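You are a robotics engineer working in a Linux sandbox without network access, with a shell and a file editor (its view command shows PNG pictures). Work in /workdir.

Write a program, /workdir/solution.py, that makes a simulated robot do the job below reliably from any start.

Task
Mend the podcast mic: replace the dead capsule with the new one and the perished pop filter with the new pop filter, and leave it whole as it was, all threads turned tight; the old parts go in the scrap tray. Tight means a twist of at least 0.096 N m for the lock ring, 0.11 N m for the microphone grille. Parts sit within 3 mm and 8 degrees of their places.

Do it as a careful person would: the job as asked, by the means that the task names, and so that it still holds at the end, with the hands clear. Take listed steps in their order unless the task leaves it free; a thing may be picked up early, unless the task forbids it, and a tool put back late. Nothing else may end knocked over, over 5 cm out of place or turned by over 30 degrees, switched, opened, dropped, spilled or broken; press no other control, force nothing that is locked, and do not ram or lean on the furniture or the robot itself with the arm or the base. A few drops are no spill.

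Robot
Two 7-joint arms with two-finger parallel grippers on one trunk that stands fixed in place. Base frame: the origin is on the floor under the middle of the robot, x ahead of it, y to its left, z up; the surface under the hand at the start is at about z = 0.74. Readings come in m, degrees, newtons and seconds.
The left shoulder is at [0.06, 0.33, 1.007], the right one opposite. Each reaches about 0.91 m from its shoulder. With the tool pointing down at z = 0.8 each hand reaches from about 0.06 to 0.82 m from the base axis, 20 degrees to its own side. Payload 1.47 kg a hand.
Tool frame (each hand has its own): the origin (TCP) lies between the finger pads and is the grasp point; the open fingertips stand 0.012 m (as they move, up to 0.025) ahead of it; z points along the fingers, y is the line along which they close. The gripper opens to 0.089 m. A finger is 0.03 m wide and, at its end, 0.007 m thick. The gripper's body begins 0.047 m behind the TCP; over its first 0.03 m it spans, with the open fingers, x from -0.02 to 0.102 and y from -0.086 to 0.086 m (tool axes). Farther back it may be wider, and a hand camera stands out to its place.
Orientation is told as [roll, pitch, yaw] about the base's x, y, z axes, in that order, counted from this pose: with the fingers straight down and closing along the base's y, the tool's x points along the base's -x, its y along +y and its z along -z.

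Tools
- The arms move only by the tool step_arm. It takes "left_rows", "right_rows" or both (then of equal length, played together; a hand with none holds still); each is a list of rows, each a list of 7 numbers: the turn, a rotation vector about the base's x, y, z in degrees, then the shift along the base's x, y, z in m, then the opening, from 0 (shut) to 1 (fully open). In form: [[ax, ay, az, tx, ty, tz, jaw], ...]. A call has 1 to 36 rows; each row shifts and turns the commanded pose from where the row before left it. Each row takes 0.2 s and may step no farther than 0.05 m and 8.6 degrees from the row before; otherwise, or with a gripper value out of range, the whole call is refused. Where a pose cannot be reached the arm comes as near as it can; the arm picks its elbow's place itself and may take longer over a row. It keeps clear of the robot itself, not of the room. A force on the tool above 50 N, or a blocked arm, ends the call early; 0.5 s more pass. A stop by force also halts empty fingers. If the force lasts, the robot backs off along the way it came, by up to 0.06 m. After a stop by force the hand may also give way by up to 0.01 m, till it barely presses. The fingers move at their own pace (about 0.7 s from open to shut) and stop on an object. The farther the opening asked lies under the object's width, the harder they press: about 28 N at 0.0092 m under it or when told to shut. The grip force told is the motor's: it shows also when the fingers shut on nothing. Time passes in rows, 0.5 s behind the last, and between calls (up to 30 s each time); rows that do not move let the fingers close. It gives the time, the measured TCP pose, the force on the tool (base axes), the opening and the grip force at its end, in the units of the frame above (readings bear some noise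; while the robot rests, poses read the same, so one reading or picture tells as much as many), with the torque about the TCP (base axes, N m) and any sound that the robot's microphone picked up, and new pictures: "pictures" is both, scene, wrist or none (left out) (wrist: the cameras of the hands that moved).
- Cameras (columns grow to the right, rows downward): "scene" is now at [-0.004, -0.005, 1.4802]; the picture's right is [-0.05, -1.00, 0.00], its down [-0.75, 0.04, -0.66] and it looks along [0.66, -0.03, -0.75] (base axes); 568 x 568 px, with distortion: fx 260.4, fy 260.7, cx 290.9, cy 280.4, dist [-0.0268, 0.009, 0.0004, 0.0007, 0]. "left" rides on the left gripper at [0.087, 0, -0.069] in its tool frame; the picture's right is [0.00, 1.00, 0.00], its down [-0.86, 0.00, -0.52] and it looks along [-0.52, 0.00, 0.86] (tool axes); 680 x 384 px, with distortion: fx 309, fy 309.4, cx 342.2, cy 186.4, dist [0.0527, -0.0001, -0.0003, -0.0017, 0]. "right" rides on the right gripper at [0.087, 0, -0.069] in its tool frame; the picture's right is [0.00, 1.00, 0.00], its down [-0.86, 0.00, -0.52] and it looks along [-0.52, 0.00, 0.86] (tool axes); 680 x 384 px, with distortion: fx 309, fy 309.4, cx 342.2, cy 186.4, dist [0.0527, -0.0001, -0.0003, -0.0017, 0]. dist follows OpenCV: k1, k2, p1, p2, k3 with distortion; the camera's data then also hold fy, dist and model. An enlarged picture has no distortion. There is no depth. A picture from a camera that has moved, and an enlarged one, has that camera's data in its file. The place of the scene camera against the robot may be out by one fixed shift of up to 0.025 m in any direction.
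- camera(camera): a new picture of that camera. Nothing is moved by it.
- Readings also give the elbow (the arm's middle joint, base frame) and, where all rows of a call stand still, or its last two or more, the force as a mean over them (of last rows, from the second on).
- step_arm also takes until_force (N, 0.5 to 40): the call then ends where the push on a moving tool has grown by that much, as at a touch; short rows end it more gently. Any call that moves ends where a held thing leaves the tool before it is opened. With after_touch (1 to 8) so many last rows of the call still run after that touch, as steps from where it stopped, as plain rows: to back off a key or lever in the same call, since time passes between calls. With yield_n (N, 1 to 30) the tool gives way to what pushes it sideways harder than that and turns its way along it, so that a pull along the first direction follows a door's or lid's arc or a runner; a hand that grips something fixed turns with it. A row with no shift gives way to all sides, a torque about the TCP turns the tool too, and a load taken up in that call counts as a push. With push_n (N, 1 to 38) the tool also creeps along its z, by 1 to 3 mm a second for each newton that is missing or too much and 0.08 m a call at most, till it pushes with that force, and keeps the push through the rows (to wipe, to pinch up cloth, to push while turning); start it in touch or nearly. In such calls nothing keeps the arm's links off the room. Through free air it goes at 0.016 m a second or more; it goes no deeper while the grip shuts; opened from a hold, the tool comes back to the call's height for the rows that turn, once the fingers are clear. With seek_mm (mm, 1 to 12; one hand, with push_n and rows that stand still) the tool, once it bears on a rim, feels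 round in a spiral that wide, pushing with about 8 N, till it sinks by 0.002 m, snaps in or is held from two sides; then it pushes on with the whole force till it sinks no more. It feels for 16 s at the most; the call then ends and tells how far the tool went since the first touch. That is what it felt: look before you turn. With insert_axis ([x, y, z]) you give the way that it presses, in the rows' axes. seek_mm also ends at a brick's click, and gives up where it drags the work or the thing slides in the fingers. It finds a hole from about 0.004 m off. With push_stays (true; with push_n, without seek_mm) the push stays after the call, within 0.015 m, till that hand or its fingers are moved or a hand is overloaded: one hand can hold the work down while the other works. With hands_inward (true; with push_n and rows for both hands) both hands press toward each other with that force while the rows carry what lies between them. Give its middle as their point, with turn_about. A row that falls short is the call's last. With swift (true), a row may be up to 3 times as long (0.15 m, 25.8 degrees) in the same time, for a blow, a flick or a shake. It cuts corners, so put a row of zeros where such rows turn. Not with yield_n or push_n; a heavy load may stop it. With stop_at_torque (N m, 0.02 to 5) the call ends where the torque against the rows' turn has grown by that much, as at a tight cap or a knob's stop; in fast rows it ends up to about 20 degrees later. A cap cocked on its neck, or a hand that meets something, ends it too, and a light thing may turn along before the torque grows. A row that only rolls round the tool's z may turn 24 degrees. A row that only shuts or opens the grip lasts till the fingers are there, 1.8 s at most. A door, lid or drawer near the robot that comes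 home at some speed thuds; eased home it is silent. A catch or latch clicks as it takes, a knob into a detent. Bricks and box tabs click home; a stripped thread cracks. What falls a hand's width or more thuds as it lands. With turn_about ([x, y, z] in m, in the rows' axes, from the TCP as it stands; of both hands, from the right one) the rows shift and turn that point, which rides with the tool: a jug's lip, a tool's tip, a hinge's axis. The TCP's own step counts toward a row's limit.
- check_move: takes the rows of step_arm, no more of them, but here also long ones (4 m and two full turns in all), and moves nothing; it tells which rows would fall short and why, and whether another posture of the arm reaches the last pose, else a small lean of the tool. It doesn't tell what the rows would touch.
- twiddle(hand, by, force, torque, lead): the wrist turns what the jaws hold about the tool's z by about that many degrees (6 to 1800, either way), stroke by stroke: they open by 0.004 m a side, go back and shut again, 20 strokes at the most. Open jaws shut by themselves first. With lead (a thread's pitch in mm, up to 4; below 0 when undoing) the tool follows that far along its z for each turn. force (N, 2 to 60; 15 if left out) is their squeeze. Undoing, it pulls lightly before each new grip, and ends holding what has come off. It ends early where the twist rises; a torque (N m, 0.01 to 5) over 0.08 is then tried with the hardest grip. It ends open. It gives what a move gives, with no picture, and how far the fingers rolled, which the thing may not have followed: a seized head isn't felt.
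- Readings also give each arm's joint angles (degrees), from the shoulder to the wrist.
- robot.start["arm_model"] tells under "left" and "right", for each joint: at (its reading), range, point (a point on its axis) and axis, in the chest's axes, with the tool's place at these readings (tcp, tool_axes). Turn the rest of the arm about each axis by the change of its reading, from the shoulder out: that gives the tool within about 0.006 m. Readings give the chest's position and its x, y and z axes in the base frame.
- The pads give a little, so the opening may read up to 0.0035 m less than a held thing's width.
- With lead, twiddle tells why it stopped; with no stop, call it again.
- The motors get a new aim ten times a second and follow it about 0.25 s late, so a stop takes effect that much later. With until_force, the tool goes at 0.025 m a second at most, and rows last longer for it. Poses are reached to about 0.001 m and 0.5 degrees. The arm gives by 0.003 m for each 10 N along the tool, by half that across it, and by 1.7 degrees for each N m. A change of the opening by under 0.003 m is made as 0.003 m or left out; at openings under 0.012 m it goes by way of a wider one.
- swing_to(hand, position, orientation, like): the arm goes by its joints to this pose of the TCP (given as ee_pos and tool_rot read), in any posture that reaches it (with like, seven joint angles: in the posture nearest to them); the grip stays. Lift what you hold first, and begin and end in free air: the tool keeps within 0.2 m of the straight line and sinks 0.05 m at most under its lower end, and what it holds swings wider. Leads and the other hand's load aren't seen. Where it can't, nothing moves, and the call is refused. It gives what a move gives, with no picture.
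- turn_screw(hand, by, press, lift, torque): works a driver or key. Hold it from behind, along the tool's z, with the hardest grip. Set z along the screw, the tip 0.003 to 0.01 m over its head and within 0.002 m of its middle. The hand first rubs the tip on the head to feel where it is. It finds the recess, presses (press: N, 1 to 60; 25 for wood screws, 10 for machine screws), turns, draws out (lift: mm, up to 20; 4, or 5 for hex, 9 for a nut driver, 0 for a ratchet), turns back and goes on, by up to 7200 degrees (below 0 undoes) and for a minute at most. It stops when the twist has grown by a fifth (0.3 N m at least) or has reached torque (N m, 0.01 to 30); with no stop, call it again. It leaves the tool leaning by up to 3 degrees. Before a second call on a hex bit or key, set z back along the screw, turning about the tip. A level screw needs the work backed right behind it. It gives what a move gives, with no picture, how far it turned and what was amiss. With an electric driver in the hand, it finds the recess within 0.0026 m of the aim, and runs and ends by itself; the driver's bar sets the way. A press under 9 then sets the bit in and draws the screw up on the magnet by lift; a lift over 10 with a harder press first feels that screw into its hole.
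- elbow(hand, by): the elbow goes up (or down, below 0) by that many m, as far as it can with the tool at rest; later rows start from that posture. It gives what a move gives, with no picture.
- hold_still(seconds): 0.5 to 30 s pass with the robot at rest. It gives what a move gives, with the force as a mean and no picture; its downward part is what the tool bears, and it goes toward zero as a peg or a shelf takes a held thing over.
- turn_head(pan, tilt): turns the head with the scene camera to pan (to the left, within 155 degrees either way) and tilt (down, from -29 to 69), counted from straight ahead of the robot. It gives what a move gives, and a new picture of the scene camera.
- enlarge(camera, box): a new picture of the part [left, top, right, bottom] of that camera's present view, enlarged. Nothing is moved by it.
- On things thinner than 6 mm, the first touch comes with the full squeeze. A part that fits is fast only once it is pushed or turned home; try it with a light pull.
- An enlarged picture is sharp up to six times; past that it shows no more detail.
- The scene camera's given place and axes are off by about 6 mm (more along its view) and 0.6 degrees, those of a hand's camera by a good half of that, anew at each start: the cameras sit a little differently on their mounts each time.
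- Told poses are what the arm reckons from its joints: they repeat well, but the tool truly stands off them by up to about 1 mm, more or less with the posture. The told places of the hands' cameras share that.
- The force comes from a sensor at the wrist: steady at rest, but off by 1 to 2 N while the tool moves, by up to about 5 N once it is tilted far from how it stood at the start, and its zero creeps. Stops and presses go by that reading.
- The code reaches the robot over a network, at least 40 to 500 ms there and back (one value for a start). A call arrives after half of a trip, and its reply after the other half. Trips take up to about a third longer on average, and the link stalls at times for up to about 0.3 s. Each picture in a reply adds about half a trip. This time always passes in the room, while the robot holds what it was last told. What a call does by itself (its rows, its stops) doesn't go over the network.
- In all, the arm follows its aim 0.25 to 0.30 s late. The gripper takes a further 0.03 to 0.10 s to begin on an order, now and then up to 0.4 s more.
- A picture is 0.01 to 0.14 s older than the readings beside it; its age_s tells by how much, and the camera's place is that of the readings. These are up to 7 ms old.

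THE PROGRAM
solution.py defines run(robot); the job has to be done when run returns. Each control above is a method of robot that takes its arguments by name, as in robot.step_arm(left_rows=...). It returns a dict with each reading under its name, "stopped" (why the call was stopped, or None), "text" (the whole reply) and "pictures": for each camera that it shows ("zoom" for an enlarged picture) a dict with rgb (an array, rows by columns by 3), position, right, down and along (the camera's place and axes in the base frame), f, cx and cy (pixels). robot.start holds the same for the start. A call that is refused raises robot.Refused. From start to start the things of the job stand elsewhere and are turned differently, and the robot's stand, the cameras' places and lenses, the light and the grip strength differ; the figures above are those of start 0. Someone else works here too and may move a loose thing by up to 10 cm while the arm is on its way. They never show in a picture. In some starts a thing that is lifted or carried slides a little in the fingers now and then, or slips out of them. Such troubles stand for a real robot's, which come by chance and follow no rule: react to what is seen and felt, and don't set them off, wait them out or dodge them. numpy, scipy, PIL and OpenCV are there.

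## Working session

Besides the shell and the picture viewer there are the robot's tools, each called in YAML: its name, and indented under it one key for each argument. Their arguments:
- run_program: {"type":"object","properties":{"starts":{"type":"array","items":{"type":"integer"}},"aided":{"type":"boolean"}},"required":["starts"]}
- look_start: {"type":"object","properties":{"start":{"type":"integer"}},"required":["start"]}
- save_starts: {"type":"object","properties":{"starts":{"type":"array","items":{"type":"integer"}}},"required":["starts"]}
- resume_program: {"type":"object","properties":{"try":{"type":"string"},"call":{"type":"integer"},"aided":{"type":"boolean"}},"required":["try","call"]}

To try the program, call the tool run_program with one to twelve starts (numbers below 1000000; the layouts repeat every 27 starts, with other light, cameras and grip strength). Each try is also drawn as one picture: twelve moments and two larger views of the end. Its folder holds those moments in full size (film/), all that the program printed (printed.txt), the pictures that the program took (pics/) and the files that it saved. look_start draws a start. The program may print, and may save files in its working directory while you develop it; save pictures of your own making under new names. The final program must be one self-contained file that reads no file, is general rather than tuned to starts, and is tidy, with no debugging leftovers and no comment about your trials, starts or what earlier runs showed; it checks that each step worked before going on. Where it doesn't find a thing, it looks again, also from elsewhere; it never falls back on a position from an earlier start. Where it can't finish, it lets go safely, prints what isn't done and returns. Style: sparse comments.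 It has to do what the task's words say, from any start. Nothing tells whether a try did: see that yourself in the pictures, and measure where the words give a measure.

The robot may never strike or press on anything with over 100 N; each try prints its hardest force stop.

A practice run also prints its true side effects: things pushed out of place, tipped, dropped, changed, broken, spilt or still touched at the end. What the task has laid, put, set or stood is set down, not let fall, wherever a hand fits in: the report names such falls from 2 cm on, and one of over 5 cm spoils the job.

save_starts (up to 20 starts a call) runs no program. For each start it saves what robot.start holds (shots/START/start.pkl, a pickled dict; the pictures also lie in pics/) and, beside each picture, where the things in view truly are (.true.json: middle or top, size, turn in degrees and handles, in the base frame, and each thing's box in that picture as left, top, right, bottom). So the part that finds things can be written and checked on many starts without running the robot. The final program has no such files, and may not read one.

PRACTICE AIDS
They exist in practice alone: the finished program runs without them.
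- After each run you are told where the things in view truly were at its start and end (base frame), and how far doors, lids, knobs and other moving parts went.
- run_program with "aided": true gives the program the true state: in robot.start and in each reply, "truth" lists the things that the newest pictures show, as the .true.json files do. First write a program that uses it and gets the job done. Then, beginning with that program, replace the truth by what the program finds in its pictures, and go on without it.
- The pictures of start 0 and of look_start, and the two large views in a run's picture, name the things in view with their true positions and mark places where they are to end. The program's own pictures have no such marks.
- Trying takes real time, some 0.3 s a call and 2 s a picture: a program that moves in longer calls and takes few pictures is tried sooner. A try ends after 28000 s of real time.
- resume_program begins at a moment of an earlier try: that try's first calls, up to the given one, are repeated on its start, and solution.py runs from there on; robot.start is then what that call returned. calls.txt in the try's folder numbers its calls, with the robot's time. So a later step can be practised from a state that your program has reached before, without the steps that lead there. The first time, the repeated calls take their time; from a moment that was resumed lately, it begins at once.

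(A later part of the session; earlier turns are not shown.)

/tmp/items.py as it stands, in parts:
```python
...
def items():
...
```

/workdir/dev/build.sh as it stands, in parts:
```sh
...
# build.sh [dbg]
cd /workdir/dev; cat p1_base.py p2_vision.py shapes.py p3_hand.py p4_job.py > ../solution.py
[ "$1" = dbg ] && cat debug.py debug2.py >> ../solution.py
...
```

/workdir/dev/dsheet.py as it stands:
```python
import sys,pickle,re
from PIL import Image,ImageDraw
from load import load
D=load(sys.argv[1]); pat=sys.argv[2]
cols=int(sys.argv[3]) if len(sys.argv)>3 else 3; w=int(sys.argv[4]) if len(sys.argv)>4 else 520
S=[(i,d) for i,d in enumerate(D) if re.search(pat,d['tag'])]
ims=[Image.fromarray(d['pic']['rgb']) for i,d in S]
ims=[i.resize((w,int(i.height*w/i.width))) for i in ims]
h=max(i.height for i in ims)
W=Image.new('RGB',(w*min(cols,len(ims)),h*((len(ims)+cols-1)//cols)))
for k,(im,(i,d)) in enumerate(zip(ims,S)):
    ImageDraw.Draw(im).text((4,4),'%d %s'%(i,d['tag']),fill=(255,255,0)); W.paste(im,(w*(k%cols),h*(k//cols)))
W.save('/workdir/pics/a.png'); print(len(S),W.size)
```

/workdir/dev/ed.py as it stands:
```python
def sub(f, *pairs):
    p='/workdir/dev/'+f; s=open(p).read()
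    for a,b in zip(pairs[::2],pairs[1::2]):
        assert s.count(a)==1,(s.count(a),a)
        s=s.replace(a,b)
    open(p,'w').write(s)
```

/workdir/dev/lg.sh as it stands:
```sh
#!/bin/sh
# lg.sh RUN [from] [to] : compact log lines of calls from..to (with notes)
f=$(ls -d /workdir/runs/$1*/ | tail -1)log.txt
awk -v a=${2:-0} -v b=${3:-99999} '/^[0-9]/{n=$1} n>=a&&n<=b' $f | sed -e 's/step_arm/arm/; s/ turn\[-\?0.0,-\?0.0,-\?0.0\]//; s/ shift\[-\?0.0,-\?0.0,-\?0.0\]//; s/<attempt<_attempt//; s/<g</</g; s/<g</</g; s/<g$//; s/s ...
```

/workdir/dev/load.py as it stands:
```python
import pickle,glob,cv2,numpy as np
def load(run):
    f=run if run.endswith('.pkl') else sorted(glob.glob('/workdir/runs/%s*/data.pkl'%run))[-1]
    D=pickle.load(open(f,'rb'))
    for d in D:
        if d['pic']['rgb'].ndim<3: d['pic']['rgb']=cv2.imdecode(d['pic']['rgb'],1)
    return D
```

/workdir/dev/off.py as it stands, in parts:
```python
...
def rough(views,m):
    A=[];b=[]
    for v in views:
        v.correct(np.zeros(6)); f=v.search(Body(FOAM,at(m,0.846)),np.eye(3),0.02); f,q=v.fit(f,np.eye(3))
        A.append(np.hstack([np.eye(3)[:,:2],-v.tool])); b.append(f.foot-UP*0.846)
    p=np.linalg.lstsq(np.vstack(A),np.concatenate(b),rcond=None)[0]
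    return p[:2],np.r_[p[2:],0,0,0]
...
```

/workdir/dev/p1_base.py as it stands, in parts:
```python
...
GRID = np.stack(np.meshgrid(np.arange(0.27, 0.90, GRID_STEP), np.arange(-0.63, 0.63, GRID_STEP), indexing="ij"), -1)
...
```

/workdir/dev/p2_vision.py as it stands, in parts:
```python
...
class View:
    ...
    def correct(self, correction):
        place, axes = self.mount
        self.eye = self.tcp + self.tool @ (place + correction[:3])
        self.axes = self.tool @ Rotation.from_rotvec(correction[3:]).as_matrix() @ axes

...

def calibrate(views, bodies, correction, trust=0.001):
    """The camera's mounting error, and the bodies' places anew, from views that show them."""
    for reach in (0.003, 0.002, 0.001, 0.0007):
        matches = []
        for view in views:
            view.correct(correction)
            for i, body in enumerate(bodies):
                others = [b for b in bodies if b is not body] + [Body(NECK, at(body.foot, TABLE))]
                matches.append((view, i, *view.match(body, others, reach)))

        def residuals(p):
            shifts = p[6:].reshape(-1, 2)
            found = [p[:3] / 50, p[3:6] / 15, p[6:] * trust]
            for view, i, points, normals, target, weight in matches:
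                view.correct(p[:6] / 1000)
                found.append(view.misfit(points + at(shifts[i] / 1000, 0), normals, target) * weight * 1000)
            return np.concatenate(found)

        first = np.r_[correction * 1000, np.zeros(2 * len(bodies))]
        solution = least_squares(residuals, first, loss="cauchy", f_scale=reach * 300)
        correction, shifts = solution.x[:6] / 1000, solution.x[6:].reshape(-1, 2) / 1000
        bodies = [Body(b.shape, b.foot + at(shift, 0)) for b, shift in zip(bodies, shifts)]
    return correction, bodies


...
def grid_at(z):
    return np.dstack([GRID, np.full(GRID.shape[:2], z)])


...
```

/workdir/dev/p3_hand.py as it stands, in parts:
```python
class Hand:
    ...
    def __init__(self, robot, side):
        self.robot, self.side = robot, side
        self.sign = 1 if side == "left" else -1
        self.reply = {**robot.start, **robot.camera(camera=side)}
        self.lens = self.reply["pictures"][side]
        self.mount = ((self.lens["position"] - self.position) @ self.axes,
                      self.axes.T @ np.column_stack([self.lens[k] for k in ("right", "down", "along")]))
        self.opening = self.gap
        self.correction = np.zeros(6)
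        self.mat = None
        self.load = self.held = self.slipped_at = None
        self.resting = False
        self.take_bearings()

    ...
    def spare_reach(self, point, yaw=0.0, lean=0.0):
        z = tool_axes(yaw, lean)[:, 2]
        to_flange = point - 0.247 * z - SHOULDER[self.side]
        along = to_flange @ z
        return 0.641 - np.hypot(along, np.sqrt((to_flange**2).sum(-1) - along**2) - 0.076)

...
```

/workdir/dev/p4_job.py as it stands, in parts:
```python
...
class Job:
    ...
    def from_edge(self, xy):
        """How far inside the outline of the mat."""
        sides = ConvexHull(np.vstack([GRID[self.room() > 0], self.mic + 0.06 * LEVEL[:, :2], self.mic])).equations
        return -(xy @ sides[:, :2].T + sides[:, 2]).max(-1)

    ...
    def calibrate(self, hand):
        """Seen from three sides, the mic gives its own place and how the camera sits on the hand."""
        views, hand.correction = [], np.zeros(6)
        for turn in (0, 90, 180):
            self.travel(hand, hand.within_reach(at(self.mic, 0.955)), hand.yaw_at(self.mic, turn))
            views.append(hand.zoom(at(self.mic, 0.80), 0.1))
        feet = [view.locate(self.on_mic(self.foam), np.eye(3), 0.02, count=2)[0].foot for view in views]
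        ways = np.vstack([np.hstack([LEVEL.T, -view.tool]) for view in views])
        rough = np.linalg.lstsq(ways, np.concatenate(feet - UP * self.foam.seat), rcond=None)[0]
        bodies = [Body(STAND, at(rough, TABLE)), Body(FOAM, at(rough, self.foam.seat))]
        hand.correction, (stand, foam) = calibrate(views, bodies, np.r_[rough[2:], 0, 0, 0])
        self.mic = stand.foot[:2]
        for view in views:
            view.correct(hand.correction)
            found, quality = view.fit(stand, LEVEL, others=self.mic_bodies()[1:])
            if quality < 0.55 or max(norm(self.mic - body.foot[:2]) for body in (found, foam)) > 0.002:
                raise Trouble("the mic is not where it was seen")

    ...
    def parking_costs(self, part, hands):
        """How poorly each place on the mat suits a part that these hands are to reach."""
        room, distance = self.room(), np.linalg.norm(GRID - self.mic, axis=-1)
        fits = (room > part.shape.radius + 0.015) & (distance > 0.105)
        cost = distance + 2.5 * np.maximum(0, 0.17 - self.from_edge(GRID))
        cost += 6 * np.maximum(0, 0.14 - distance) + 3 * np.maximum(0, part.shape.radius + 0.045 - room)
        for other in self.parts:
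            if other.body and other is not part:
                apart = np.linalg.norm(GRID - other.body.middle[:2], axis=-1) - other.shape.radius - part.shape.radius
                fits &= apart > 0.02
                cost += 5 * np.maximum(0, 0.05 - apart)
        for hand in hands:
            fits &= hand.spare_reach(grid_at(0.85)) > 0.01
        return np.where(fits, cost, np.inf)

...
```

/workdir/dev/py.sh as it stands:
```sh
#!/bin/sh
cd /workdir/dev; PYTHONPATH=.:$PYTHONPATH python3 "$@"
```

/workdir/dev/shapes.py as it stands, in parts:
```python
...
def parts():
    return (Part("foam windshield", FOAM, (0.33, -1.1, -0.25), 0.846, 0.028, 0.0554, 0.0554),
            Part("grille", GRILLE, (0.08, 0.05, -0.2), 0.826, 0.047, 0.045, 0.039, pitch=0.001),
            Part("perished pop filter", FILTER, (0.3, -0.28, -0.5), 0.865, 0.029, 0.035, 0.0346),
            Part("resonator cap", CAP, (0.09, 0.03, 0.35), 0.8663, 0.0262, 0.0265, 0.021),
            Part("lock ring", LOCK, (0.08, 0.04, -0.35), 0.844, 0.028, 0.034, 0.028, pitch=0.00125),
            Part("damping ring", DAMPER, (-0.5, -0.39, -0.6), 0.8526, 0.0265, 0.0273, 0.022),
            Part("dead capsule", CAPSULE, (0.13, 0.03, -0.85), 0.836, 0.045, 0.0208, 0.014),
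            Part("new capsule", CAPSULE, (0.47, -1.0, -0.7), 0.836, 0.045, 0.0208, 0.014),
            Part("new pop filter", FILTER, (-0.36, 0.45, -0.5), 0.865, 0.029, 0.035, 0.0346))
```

View /workdir/pics/a.png

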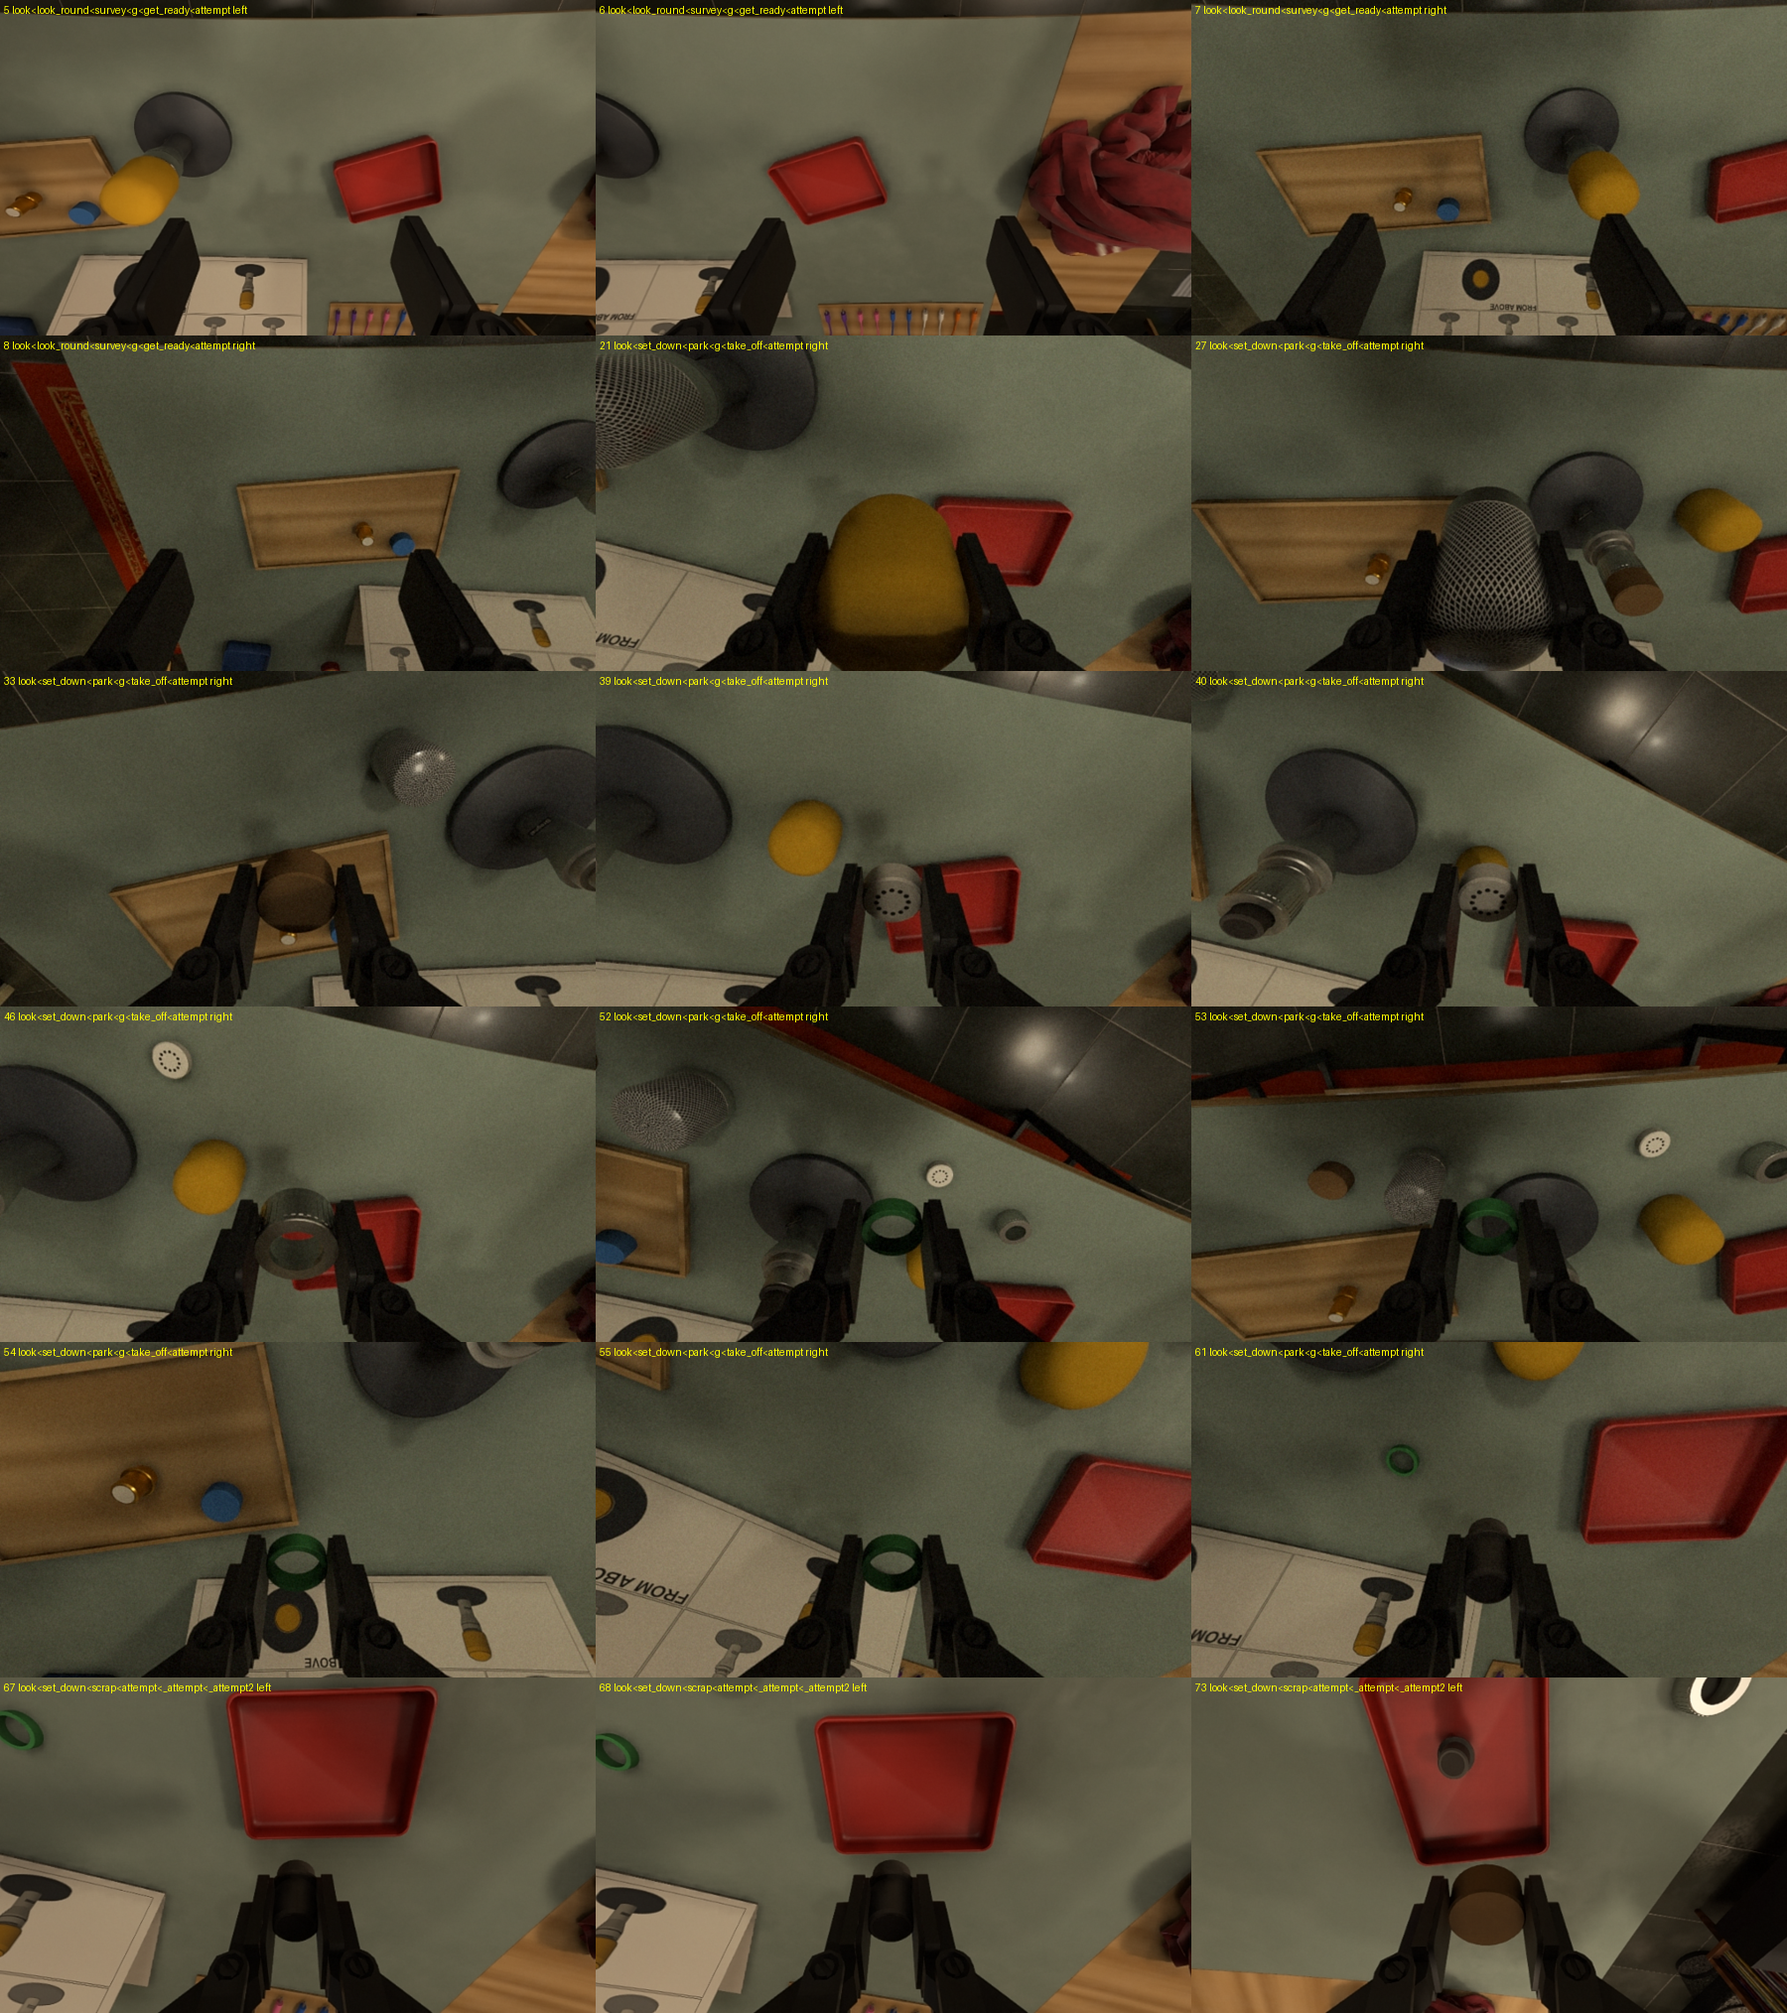

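```bash
cd /workdir/dev; ./py.sh dsheet.py 049_start12 '^map' 3 500; W=230 ./lg.sh 049_start12 160 200 | cut -c1-250
```

```text
7 (1500, 750)
160 285.0 camera R pic53 @look<set_down<park<take_off<attempt
161 288.3 arm R n9 turn[0.0,-0.0,-0.5] shift[219.0,-60.1,0.1] jaw0.0220 -> p[0.5677,-0.132,0.9121] r[0.3,0.0,-3.8] F[0.4,0.2,0.5] M[-0.05,0.07,-0.01] gap0.0275 g15.5 j[44,19,-25,104,9,59,-161] @move<go<fly<travel<set_down<park
162 288.3 camera R pic54 @look<set_down<park<take_off<attempt
163 291.3 arm R n8 turn[-0.0,0.0,33.1] shift[35.9,174.0,0.0] jaw0.0220 -> p[0.603,0.0421,0.9123] r[0.2,0.1,29.2] F[0.2,0.7,0.2] M[-0.1,0.03,-0.01] gap0.0268 g13.4 j[35,41,-2,67,1,72,-175] @move<go<fly<travel<set_down<park
164 291.3 camera R pic55 @look<set_down<park<take_off<attempt
165 291.3 enlarge R box=[151,157,452,327] pic56 @zoom<inspect<set_down<park
# INSPECT damping ring True held [0.1, -0.0, 26.5] err[-1.1, -0.9, -1.7] tilt0 q0.91 d[-0.0, -0.0, 5.0] t0.6
166 294.1 arm R n4 shift[0.0,0.0,-73.7] jaw0.0220 -> p[0.6028,0.0418,0.8395] r[0.2,0.0,29.2] F[0.1,0.2,0.6] M[-0.04,0.03,-0.01] gap0.0268 g14.0 j[35,45,-1,73,1,62,-175] @move<go<set_down<park<take_off
167 298.6 arm R n18 shift[0.0,0.0,-80.1] jaw0.0220 until_force=3 -> p[0.603,0.0417,0.7654] r[0.2,0.1,29.2] F[0.1,0.3,1.1] M[-0.06,0.03,-0.01] gap0.0268 g14.5 j[33,51,2,75,-2,54,-174] STOP row 18 (right hand): the force on the tool
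168 299.8 arm R n1 jaw0.0396 -> p[0.6031,0.0417,0.7653] r[0.2,0.1,29.2] F[0.2,0.4,0.6] M[-0.06,0.04,0.0] gap0.0392 g0.1 j[33,51,2,75,-2,54,-174] @jaws<set_down<park<take_off<attempt
169 301.4 arm R n4 turn[-0.1,-0.2,0.0] shift[0.0,0.0,51.1] jaw0.0396 -> p[0.6027,0.0422,0.8168] r[-0.3,-0.1,29.2] F[0.3,0.6,0.5] M[-0.11,0.06,-0.01] gap0.0392 g0.0 j[32,46,3,75,-3,59,-173] @move<go<set_down<park<take_off
170 301.4 enlarge R box=[218,131,403,235] pic57 @zoom<sight<set_down<park
# SIGHT damping ring True [0.6032, 0.0419, 0.74] err[-0.8, -0.1, 0.5] tilt0 q0.97 d[0.3, 0.2, 0.0] t0.0
# ==== STEP take_off dead capsule t 301.4 call 171
171 304.0 arm R n4 turn[0.2,0.2,-0.0] shift[0.0,0.0,94.0] jaw0.0436 -> p[0.6034,0.0419,0.9111] r[-0.1,0.2,29.1] F[0.1,0.4,0.7] M[-0.06,0.03,-0.01] gap0.0431 g0.1 j[32,42,4,67,-3,72,-173] @move<go<fly<travel<go_over_mic
172 306.1 arm R n7 turn[0.1,-0.1,-8.0] shift[-123.7,-65.3,14.1] jaw0.0436 -> p[0.4794,-0.0233,0.9249] r[0.0,-0.1,21.4] F[0.4,0.4,0.4] M[-0.07,0.06,-0.01] gap0.0431 g0.1 j[33,12,3,110,-1,59,-165] @move<go<fly<travel<go_over_mic
173 306.1 enlarge R box=[139,15,504,221] pic59 @zoom<go_over_mic<pull_off<take_off<attempt
# MIC [0.4796, -0.0234] true [0.48, -0.022, 0.795] yaw -39.0 q0.90 d[0.5, -0.2, 0.0] t0.0
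174 309.6 arm R n10 shift[0.2,-0.1,-44.0] jaw0.0436 until_force=6 -> p[0.479,-0.0229,0.8806] r[0.0,0.0,21.4] F[0.3,0.2,0.5] M[-0.04,0.05,0.0] gap0.0431 g0.0 j[33,15,3,113,-1,52,-164] @move<lower<pull_off<take_off
175 311.5 arm R n1 jaw0.0140 -> p[0.4791,-0.0229,0.8808] r[0.0,0.0,21.2] F[0.3,0.3,0.7] M[-0.05,0.05,-0.01] gap0.0209 g23.8 j[33,15,3,113,-1,52,-164] @jaws<close_on<pull_off<take_off
176 313.1 arm R n4 shift[0.0,0.0,16.3] jaw0.0140 until_force=8 -> p[0.479,-0.0231,0.8971] r[0.0,0.0,21.2] F[0.0,0.3,0.0] M[-0.05,0.0,-0.01] gap0.0209 g23.7 j[33,14,4,112,-1,54,-164] @move<pull_off<take_off<_attempt2
177 314.3 arm R n2 shift[0.0,0.0,15.0] jaw0.0140 -> p[0.4797,-0.0234,0.912] r[0.0,0.0,21.2] F[0.1,0.2,-0.1] M[-0.05,0.02,0.0] gap0.0209 g23.6 j[33,12,4,111,-1,57,-164] @move<go<pull_off<take_off
178 314.3 enlarge R box=[99,116,507,346] pic60 @zoom<inspect<pull_off<take_off<attempt
# INSPECT dead capsule True held [0.0, 0.0, 45.0] err[-1.3, -0.4, -0.1] tilt0 q0.84 d[-0.1, -0.0, 7.1] t0.2
179 317.2 arm R n6 turn[0.0,0.0,-5.5] shift[96.4,137.4,-4.9] jaw0.0140 -> p[0.5757,0.1144,0.9067] r[-0.2,0.1,15.6] F[0.2,0.3,0.4] M[-0.06,0.04,-0.01] gap0.0209 g23.4 j[40,48,2,56,-2,76,-154] @move<go<fly<travel<set_down<park
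180 317.2 camera R pic61 @look<set_down<park<take_off<attempt
181 317.2 enlarge R box=[99,116,507,346] pic62 @zoom<inspect<set_down<park
# INSPECT dead capsule True held [0.0, 0.0, 45.0] err[-1.3, -0.7, -0.4] tilt0 q0.82 d[-0.1, -0.0, 7.2] t0.4
182 319.8 arm R n3 shift[0.1,-0.1,-50.2] jaw0.0140 -> p[0.5756,0.1142,0.857] r[-0.1,0.0,15.7] F[0.2,0.5,0.6] M[-0.08,0.05,-0.01] gap0.0209 g23.6 j[39,50,3,62,-2,69,-154] @move<go<set_down<park<take_off
183 324.0 arm R n17 shift[0.0,0.0,-80.0] jaw0.0140 until_force=3 -> p[0.5763,0.1144,0.7847] r[-0.2,0.0,15.7] F[0.0,0.3,0.7] M[-0.05,-0.03,0.0] gap0.0209 g23.2 j[39,55,4,65,-4,61,-153] STOP row 17 (right hand): the force on the too
184 325.2 arm R n1 jaw0.0396 -> p[0.5763,0.1145,0.7847] r[-0.2,0.0,15.7] F[0.0,0.3,0.6] M[-0.06,0.01,0.0] gap0.0396 g0.2 j[39,55,4,65,-4,61,-153] @jaws<set_down<park<take_off<attempt
185 326.8 arm R n4 turn[0.2,0.1,0.0] shift[0.0,0.0,50.3] jaw0.0396 -> p[0.5764,0.1143,0.8351] r[0.3,-0.1,15.7] F[0.1,0.1,0.4] M[-0.03,0.03,-0.01] gap0.0396 g0.0 j[38,51,4,64,-4,66,-153] @move<go<set_down<park<take_off
186 326.8 enlarge R box=[204,119,418,240] pic63 @zoom<sight<set_down<park
# SIGHT dead capsule True [0.5766, 0.1142, 0.74] err[-0.4, -0.8, -0.1] tilt0 q0.89 d[0.3, -0.1, 0.0] t0.0
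# ==== STEP scrap dead capsule t 326.8 call 187
187 329.2 arm R n3 turn[-0.2,0.0,0.0] shift[0.0,0.0,52.2] jaw0.0396 -> p[0.576,0.1138,0.8873] r[0.2,0.1,15.6] F[0.4,0.3,0.2] M[-0.04,0.07,-0.02] gap0.0396 g0.1 j[38,49,5,59,-4,73,-153] @move<go<fly<rest<travel<pick
188 333.6 arm R n18 turn[-0.1,-0.1,-30.7] shift[-176.2,-494.1,142.7] jaw0.0396 -> p[0.3995,-0.3801,1.0295] r[-0.1,0.1,-15.1] F[0.3,0.6,0.3] M[-0.09,0.05,-0.01] gap0.0396 g0.1 j[13,-28,-17,132,-8,75,-165] @move<go<fly<rest<travel<p
189 336.6 arm L n11 turn[0.1,-0.1,-12.7] shift[176.5,-265.8,-142.1] jaw0.0436 -> p[0.5765,0.1134,0.8871] r[0.1,0.3,2.4] F[0.2,0.2,0.3] M[-0.04,0.02,-0.01] gap0.0431 g0.1 j[35,22,-14,102,7,57,-159] @move<go<fly<travel<pick<fetch
190 338.2 arm L n4 turn[-0.0,-0.1,0.0] shift[0.0,0.2,-52.3] jaw0.0436 -> p[0.5767,0.1148,0.8343] r[-0.1,0.2,2.3] F[-0.1,-0.1,0.5] M[0.01,-0.02,-0.01] gap0.0431 g0.0 j[34,26,-13,105,8,49,-160] @move<go<fly<travel<pick<fetch
191 338.2 enlarge L box=[218,122,459,259] pic65 @zoom<sight<pick<fetch<scrap
# SIGHT dead capsule True [0.5776, 0.1149, 0.74] err[0.6, -0.1, -0.1] tilt0 q0.84 d[1.0, 0.7, 0.0] t0.0
192 342.7 arm L n11 shift[1.0,0.6,-49.8] jaw0.0436 until_force=5 -> p[0.5771,0.1145,0.7845] r[-0.2,0.2,2.3] F[0.3,0.0,0.5] M[0.0,0.04,0.01] gap0.0431 g0.1 j[34,32,-13,106,10,43,-162] @move<lower<pick<fetch<scrap<attempt
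193 342.7 enlarge L box=[213,181,465,323] pic66 @zoom<sight<pick<fetch<scrap
# SIGHT dead capsule True [0.5774, 0.1146, 0.74] err[0.4, -0.4, -0.1] tilt0 q0.90 d[-0.2, -0.3, 0.0] t0.0
194 345.4 arm L n1 jaw0.0140 -> p[0.577,0.1145,0.7847] r[-0.2,0.2,2.3] F[0.3,0.1,0.5] M[-0.02,0.04,0.01] gap0.0209 g23.4 j[34,32,-13,106,10,43,-162] @jaws<close_on<pick<fetch<scrap<attempt
195 346.8 arm L n3 shift[0.0,0.0,20.0] jaw0.0140 -> p[0.5776,0.1152,0.8047] r[-0.1,0.2,2.3] F[0.3,-0.1,-0.2] M[0.01,0.03,-0.01] gap0.0209 g23.7 j[34,30,-13,106,9,46,-161] @move<go<pick<fetch<scrap<attempt
196 348.6 arm L n4 shift[0.0,0.0,102.1] jaw0.0140 -> p[0.5778,0.1145,0.9075] r[-0.1,0.2,2.3] F[0.0,0.1,0.0] M[-0.02,-0.01,0.01] gap0.0209 g23.8 j[36,21,-16,100,7,60,-160] @move<go<fly<travel<set_down<scrap
197 350.8 arm L n7 turn[0.0,-0.0,15.5] shift[10.4,149.1,-0.1] jaw0.0140 -> p[0.5877,0.2641,0.907] r[-0.1,0.1,17.7] F[0.0,0.2,0.2] M[-0.03,-0.01,-0.01] gap0.0209 g23.8 j[26,16,-21,108,7,57,-160] @move<go<fly<travel<set_down<scrap
198 350.8 camera L pic67 @look<set_down<scrap<_attempt2
199 352.8 arm L n3 turn[0.0,-0.0,0.1] shift[-18.0,3.0,0.0] jaw0.0140 -> p[0.5694,0.2664,0.9069] r[-0.1,0.1,17.7] F[0.2,0.1,0.2] M[-0.02,0.03,-0.01] gap0.0209 g23.1 j[27,13,-21,112,6,56,-159] @move<go<fly<travel<set_down<scrap
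200 352.8 camera L pic68 @look<set_down<scrap<_attempt2
```

View /workdir/pics/a.png

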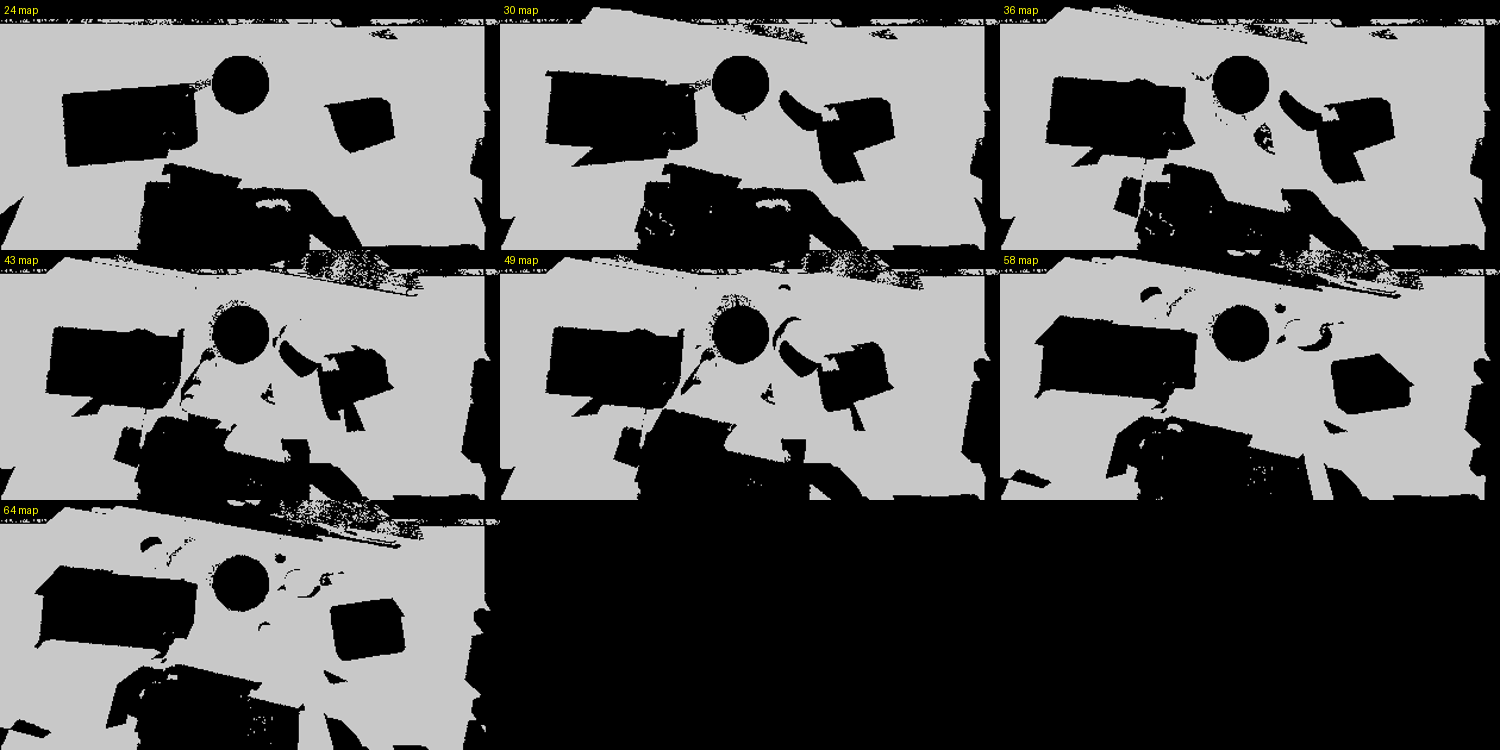

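```bash
cd /workdir/dev; grep -h "^# CALIB" ../runs/04[789]*/log.txt | cut -c1-170 | sed 's/\(\.[0-9]\)[0-9]*,/\1,/g'
```

```text
# CALIB right [-14.0, 7.9, -14.1, 0.1, 0.8, -0.0022] [0.6, 0.0171] true [0.6, -0.0, 0.795] yaw -71.0 q0.42 d[-22.3, -15.5, -15.3] t0.0 | q0.45 d[-2.0
# CALIB left [-2.6, -4.4, -9.4, -0.0, 1.9, 0.0236] [0.6, 0.0147] true [0.6, -0.0, 0.795] yaw -71.0 q0.39 d[-20.5, -1.6, -8.8] t0.0 | q0.32 d[2.7, 16
# CALIB right [1.4, 1.9, -4.1, -3.7, 0.9, -0.9274] [0.6, 0.0985] true [0.6, 0.0, 0.795] yaw -51.0 q0.97 d[-11.5, -2.6, -4.9] t0.0 | q0.93 d[-16.0, -
# CALIB left [3.5, -1.5, 2.3, 0.0, -6.9, -0.924] [0.6, 0.0981] true [0.6, 0.0, 0.795] yaw -51.0 q0.94 d[2.8, 1.0, 2.2] t0.0 | q0.94 d[-1.1, 2.4, 2.0
# CALIB left [3.5, 0.1, -0.3, -2.7, 2.8, 0.5361] [0.6, -0.0134] true [0.6, -0.0, 0.795] yaw -71.0 q0.91 d[-1.4, 1.4, 0.4] t0.0 | q0.89 d[-3.6, 6.8, 
# CALIB right [-4.9, 23.1, 7.9, 0.4, -3.3, 303.1957] [0.6, -0.0142] true [0.6, -0.0, 0.795] yaw -71.0 q0.93 d[-1.9, 1.6, 7.6] t0.0 | q0.93 d[2.7, 1.
# CALIB right [-2.9, -1.3, 1.9, -0.6, -2.1, 1.3566] [0.6, 0.1011] true [0.6, 0.1, 0.795] yaw -82.0 q0.96 d[1.9, 0.1, 1.6] t0.0 | q0.96 d[5.0, 3.3, 2
# CALIB left [-0.6, -3.4, -1.6, -7.0, -4.3, 1.3452] [0.6, 0.1004] true [0.6, 0.1, 0.795] yaw -82.0 q0.94 d[-2.9, 2.1, -1.8] t0.0 | q0.90 d[-4.1, -2.
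# CALIB right [4.1, -2.5, -5.3, 3.4, 1.2, 0.5362] [0.6, 0.0369] true [0.6, 0.0, 0.795] yaw -70.0 q0.95 d[9.7, 9.9, -5.4] t0.0 | q0.93 d[11.2, 2.4, -
# CALIB left [-1.7, 1.2, 4.7, 0.4, -8.7, -0.2714] [0.6, 0.0363] true [0.6, 0.0, 0.795] yaw -70.0 q0.91 d[-4.4, -1.2, 4.7] t0.0 | q0.94 d[-0.3, -4.0,
# CALIB right [-1.6, -0.4, 5.6, 0.5, 4.0, -1.1668] [0.6, 0.0268] true [0.6, 0.0, 0.795] yaw -50.0 q0.96 d[-5.4, 4.9, 6.2] t0.0 | q0.93 d[-4.3, 6.0, 
# CALIB left [-2.3, -14.3, 3.6, -4.3, 2.3, -182.0023] [0.6, 0.0271] true [0.6, 0.0, 0.795] yaw -50.0 q0.95 d[-1.8, -1.5, 4.0] t0.0 | q0.94 d[2.0, 0.1
# CALIB left [1.5, -2.2, -3.3, -4.4, -3.1, 0.0314] [0.4, 0.0438] true [0.4, 0.0, 0.795] yaw -131.0 q0.96 d[0.3, -1.2, -3.3] t0.0 | q0.90 d[-2.3, -0.9
# CALIB right [-0.0, 0.3, 0.9, -1.9, 1.7, 0.8082] [0.4, 0.0436] true [0.4, 0.0, 0.795] yaw -131.0 q0.95 d[0.3, -0.5, 1.5] t0.0 | q0.93 d[-0.6, -0.6, 
# CALIB right [-5.5, -2.2, 9.7, -0.0, -5.3, -0.053] [0.6, 0.0972] true [0.6, 0.0, 0.795] yaw -100.0 q0.98 d[-1.9, 0.9, 8.4] t0.0 | q0.95 d[3.8, 8.1,
# CALIB left [0.6, -1.5, -2.2, -9.0, -8.4, 0.248] [0.6, 0.0983] true [0.6, 0.0, 0.795] yaw -100.0 q0.91 d[-1.5, 1.2, -2.3] t0.0 | q0.93 d[-0.4, 0.3, 
# CALIB right [5.0, 0.3, -4.1, 6.3, -9.1, -0.1495] [0.6, 0.0599] true [0.6, 0.0, 0.795] yaw -112.0 q0.93 d[-0.1, 8.9, -4.6] t0.0 | q0.89 d[-1.7, 3.9, 
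# CALIB left [-0.0, 3.4, 2.5, -7.8, 1.0, -0.0409] [0.6, 0.0606] true [0.6, 0.0, 0.795] yaw -112.0 q0.91 d[-1.2, -3.9, 3.0] t0.0 | q0.93 d[4.4, -0.2,
# CALIB left [-1.9, 3.2, 3.9, -0.5, -0.7, -0.5847] [0.5, 0.0153] true [0.5, 0.0, 0.795] yaw -119.0 q0.92 d[-2.4, 2.5, 4.1] t0.0 | q0.93 d[3.3, 2.5, 
# CALIB right [6.7, -3.9, -8.0, 0.6, -1.8, 1.6356] [0.5, 0.016] true [0.5, 0.0, 0.795] yaw -119.0 q0.95 d[3.4, 6.6, -8.3] t0.0 | q0.89 d[3.8, -3.8, 
# CALIB left [7.2, 1.1, -4.8, -6.9, -2.5, 0.1241] [0.4, -0.0225] true [0.4, -0.0, 0.795] yaw -39.0 q0.93 d[4.9, -2.6, -4.9] t0.0 | q0.94 d[5.0, 7.4, 
# CALIB right [-2.3, 14.6, 1.1, -1.7, 0.9, 175.541] [0.4, -0.0234] true [0.4, -0.0, 0.795] yaw -39.0 q0.93 d[-1.0, -0.4, 0.9] t0.0 | q0.91 d[-0.8, 0.
# CALIB right [-5.3, -2.1, 9.9, 0.1, -4.1, -0.4776] [0.6, 0.0976] true [0.6, 0.0, 0.795] yaw -100.0 q0.98 d[-1.7, 1.2, 9.5] t0.0 | q0.95 d[4.2, 8.1, 
# CALIB left [-2.7, -20.4, -1.6, -8.2, -6.2, -223.9001] [0.6, 0.0977] true [0.6, 0.0, 0.795] yaw -100.0 q0.91 d[-2.1, 0.6, -1.7] t0.0 | q0.92 d[-1.1
# CALIB left [-4.4, 0.6, 2.2, 3.2, -1.7, -0.6271] [0.5, -0.0379] true [0.5, -0.0, 0.795] yaw -31.0 q0.96 d[-2.1, 2.2, 2.1] t0.0 | q0.96 d[1.1, -4.0, 2
# CALIB right [-6.0, -3.2, 8.8, -1.5, -1.0, 1.1455] [0.5, -0.0372] true [0.5, -0.0, 0.795] yaw -31.0 q0.96 d[-7.6, 2.0, 9.1] t0.0 | q0.91 d[0.8, 7.3, 
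# CALIB left [-0.1, 1.4, 1.8, 1.8, 1.6, -0.6325] [0.6, -0.0962] true [0.6, -0.0, 0.795] yaw -49.0 q0.98 d[2.8, 3.3, 2.3] t0.0 | q0.95 d[4.5, 4.8, 1.
# CALIB right [-1.7, 1.2, 3.7, -7.6, -7.7, 0.151] [0.6, -0.0966] true [0.6, -0.0, 0.795] yaw -49.0 q0.94 d[-2.7, -3.1, 3.4] t0.0 | q0.93 d[-2.9, 2.9,
# CALIB left [-4.3, 2.0, -0.0, 2.7, 1.4, -0.311] [0.5, -0.1083] true [0.5, -0.1, 0.795] yaw -65.0 q0.96 d[-0.3, 2.0, 0.5] t0.0 | q0.96 d[4.4, -2.4, -
# CALIB right [4.1, -3.8, 1.7, 3.8, 5.8, -0.0206] [0.5, -0.1075] true [0.5, -0.1, 0.795] yaw -65.0 q0.95 d[4.6, 5.8, 2.2] t0.0 | q0.91 d[5.0, -3.8, 
```

```bash
cd /workdir/dev; cat > /tmp/e.py <<'EOF'
from ed import sub
sub('p2_vision.py',
'''Rotation.from_rotvec(correction[3:]).as_matrix()''','''Rotation.from_rotvec([*correction[3:5], 0]).as_matrix()''',
'''    """The camera's mounting error, and the bodies' places anew, from views that show them."""
''','''    """The camera's mounting error (shift, and tilt against the tool's z) and the bodies' places anew."""
''',
'''def calibrate(views, bodies, correction, trust=0.001):''','''def calibrate(views, bodies, correction):''',
'''            shifts = p[6:].reshape(-1, 2)
            found = [p[:3] / 50, p[3:6] / 15, p[6:] * trust]
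''','''            shifts = p[5:].reshape(-1, 2)
            found = [p[:3] / 50, p[3:5] / 15, p[5:] / 1000]
''',
'view.correct(p[:6] / 1000)','view.correct(p[:5] / 1000)',
'solution.x[:6] / 1000, solution.x[6:].reshape','solution.x[:5] / 1000, solution.x[5:].reshape')
sub('p3_hand.py','np.zeros(6)','np.zeros(5)')
sub('p4_job.py','[], np.zeros(6)','[], np.zeros(5)','np.r_[rough[2:], 0, 0, 0]','np.r_[rough[2:], 0, 0]',
'''        cost = distance + 2.5 * np.maximum(0, 0.17 - self.from_edge(GRID))
''','''        spare = {hand: hand.spare_reach(grid_at(0.85)) for hand in self.hands}
        cost = distance + 0.3 * np.maximum(0, GRID[..., 0] - self.mic[0])
        cost += 2.5 * np.maximum(0, 0.15 - self.from_edge(GRID)) + 2 * np.maximum(0, 0.06 - np.maximum(*spare.values()))
''',
'''fits &= hand.spare_reach(grid_at(0.85)) > 0.01''','''fits &= spare[hand] > 0.01''')
sub('shapes.py','0.844, 0.028, 0.034','0.844, 0.0265, 0.034','(0.13, 0.03, -0.85), 0.836, 0.045','(0.13, 0.03, -0.85), 0.836, 0.044','(0.47, -1.0, -0.7), 0.836, 0.045','(0.47, -1.0, -0.7), 0.836, 0.044')
EOF
./py.sh /tmp/e.py && ./build.sh dbg; ./py.sh /tmp/pk.py; ls ../shots | head -30; python3 - <<'EOF'
import json,glob
for s in (0,5,12):
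    f=glob.glob('/workdir/shots/%d/pics/*scene.true.json'%s)[0]
    t=json.load(open(f)); t=t['things'] if isinstance(t,dict) else t
    for x in t: print(s,{k:v for k,v in x.items() if k in('name','centre','top','size','yaw','tilt')})
EOF
```

```text
1465 ../solution.py
048_start0 right ['22/14', '19/14', '15/16', '19/14', '17/22', '21/22', '13/22']
047_start1 left ['16/14', '21/14', '15/14', '22/14', '22/14']
048_start2 left ['20/14', '7/14', '13/14', '5/14', '8/22']
048_start3 left ['28/14', '16/14', '18/14', '19/14', '19/14']
048_start4 left ['15/14', '23/15', '13/14', '19/14', '21/23']
048_start5 right ['24/14', '26/14', '14/14', '24/13', '24/18', '12/14', '7/14']
048_start6 left ['15/14', '12/14', '17/14', '10/23', '6/14']
049_start6 left ['14/14', '15/14', '22/15', '12/24', '15/15']
049_start7 right ['24/14', '24/14', '12/14', '15/13', '21/14', '8/14', '6/14']
049_start8 right ['11/14', '7/14', '8/24', '15/14', '17/11', '4/14', '3/14']
049_start9 right ['15/14', '19/14', '23/14', '12/23', '6/14', '5/14', '21/17']
049_start10 left ['21/14', '14/14', '15/14', '8/14', '21/12']
049_start11 right ['15/14', '12/14', '8/14', '21/16', '7/14', '20/11', '10/23']
049_start12 right ['28/14', '26/17', '16/15', '25/18', '13/14', '25/21', '27/13']
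0
1
10
11
12
13
14
15
16
17
18
19
2
3
4
5
6
7
8
9
0 {'name': 'podcast mic', 'centre': [0.661, -0.014, 0.795], 'size': [0.132, 0.132, 0.11], 'yaw': -71.0, 'tilt': 0}
0 {'name': 'new capsule', 'centre': [0.551, -0.198, 0.765], 'size': [0.028, 0.028, 0.038], 'yaw': 117.0, 'tilt': 0}
0 {'name': 'new pop filter', 'centre': [0.596, -0.252, 0.755], 'size': [0.036, 0.036, 0.018], 'yaw': 33.0, 'tilt': 0}
0 {'name': 'foam windshield', 'centre': [0.661, -0.014, 0.875], 'size': [0.058, 0.056, 0.057], 'yaw': -71.0, 'tilt': 0}
0 {'name': 'microphone grille', 'centre': [0.661, -0.014, 0.86], 'size': [0.047, 0.047, 0.067], 'yaw': -71.0, 'tilt': 0}
0 {'name': 'scrap', 'top': [0.673, 0.18, 0.744], 'size': [0.144, 0.114], 'yaw': -112.0}
0 {'name': 'scrap tray', 'centre': [0.673, 0.18, 0.752], 'size': [0.15, 0.12, 0.025], 'yaw': -112.0, 'tilt': 0}
5 {'name': 'podcast mic', 'centre': [0.494, 0.044, 0.795], 'size': [0.132, 0.132, 0.11], 'yaw': -131.0, 'tilt': 0}
5 {'name': 'new capsule', 'centre': [0.498, -0.336, 0.765], 'size': [0.028, 0.028, 0.038], 'yaw': -141.0, 'tilt': 0}
5 {'name': 'new pop filter', 'centre': [0.562, -0.25, 0.755], 'size': [0.036, 0.036, 0.018], 'yaw': 170.0, 'tilt': 0}
5 {'name': 'foam windshield', 'centre': [0.494, 0.044, 0.875], 'size': [0.058, 0.056, 0.057], 'yaw': -131.0, 'tilt': 0}
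5 {'name': 'microphone grille', 'centre': [0.494, 0.044, 0.86], 'size': [0.047, 0.047, 0.067], 'yaw': -131.0, 'tilt': 0}
5 {'name': 'scrap', 'top': [0.521, 0.276, 0.744], 'size': [0.144, 0.114], 'yaw': -52.0}
5 {'name': 'spares board', 'centre': [0.545, -0.311, 0.745], 'size': [0.32, 0.17, 0.011], 'yaw': -101.0, 'tilt': 0}
5 {'name': 'scrap tray', 'centre': [0.521, 0.276, 0.752], 'size': [0.15, 0.12, 0.025], 'yaw': -52.0, 'tilt': 0}
5 {'name': 'microphone leaflet', 'centre': [0.836, -0.091, 0.873], 'size': [0.42, 0.193, 0.265], 'yaw': -86.0, 'tilt': 0}
12 {'name': 'podcast mic', 'centre': [0.48, -0.022, 0.795], 'size': [0.132, 0.132, 0.11], 'yaw': -39.0, 'tilt': 0}
12 {'name': 'new capsule', 'centre': [0.582, -0.273, 0.765], 'size': [0.028, 0.028, 0.038], 'yaw': -163.0, 'tilt': 0}
12 {'name': 'new pop filter', 'centre': [0.612, -0.206, 0.755], 'size': [0.036, 0.036, 0.018], 'yaw': -3.0, 'tilt': 0}
12 {'name': 'foam windshield', 'centre': [0.48, -0.022, 0.875], 'size': [0.058, 0.056, 0.057], 'yaw': -39.0, 'tilt': 0}
12 {'name': 'microphone grille', 'centre': [0.48, -0.022, 0.86], 'size': [0.047, 0.047, 0.067], 'yaw': -39.0, 'tilt': 0}
12 {'name': 'scrap', 'top': [0.557, 0.282, 0.744], 'size': [0.144, 0.114], 'yaw': -71.0}
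12 {'name': 'spares board', 'centre': [0.577, -0.301, 0.745], 'size': [0.32, 0.17, 0.011], 'yaw': -85.0, 'tilt': 0}
12 {'name': 'scrap tray', 'centre': [0.557, 0.282, 0.752], 'size': [0.15, 0.12, 0.025], 'yaw': -71.0, 'tilt': 0}
```

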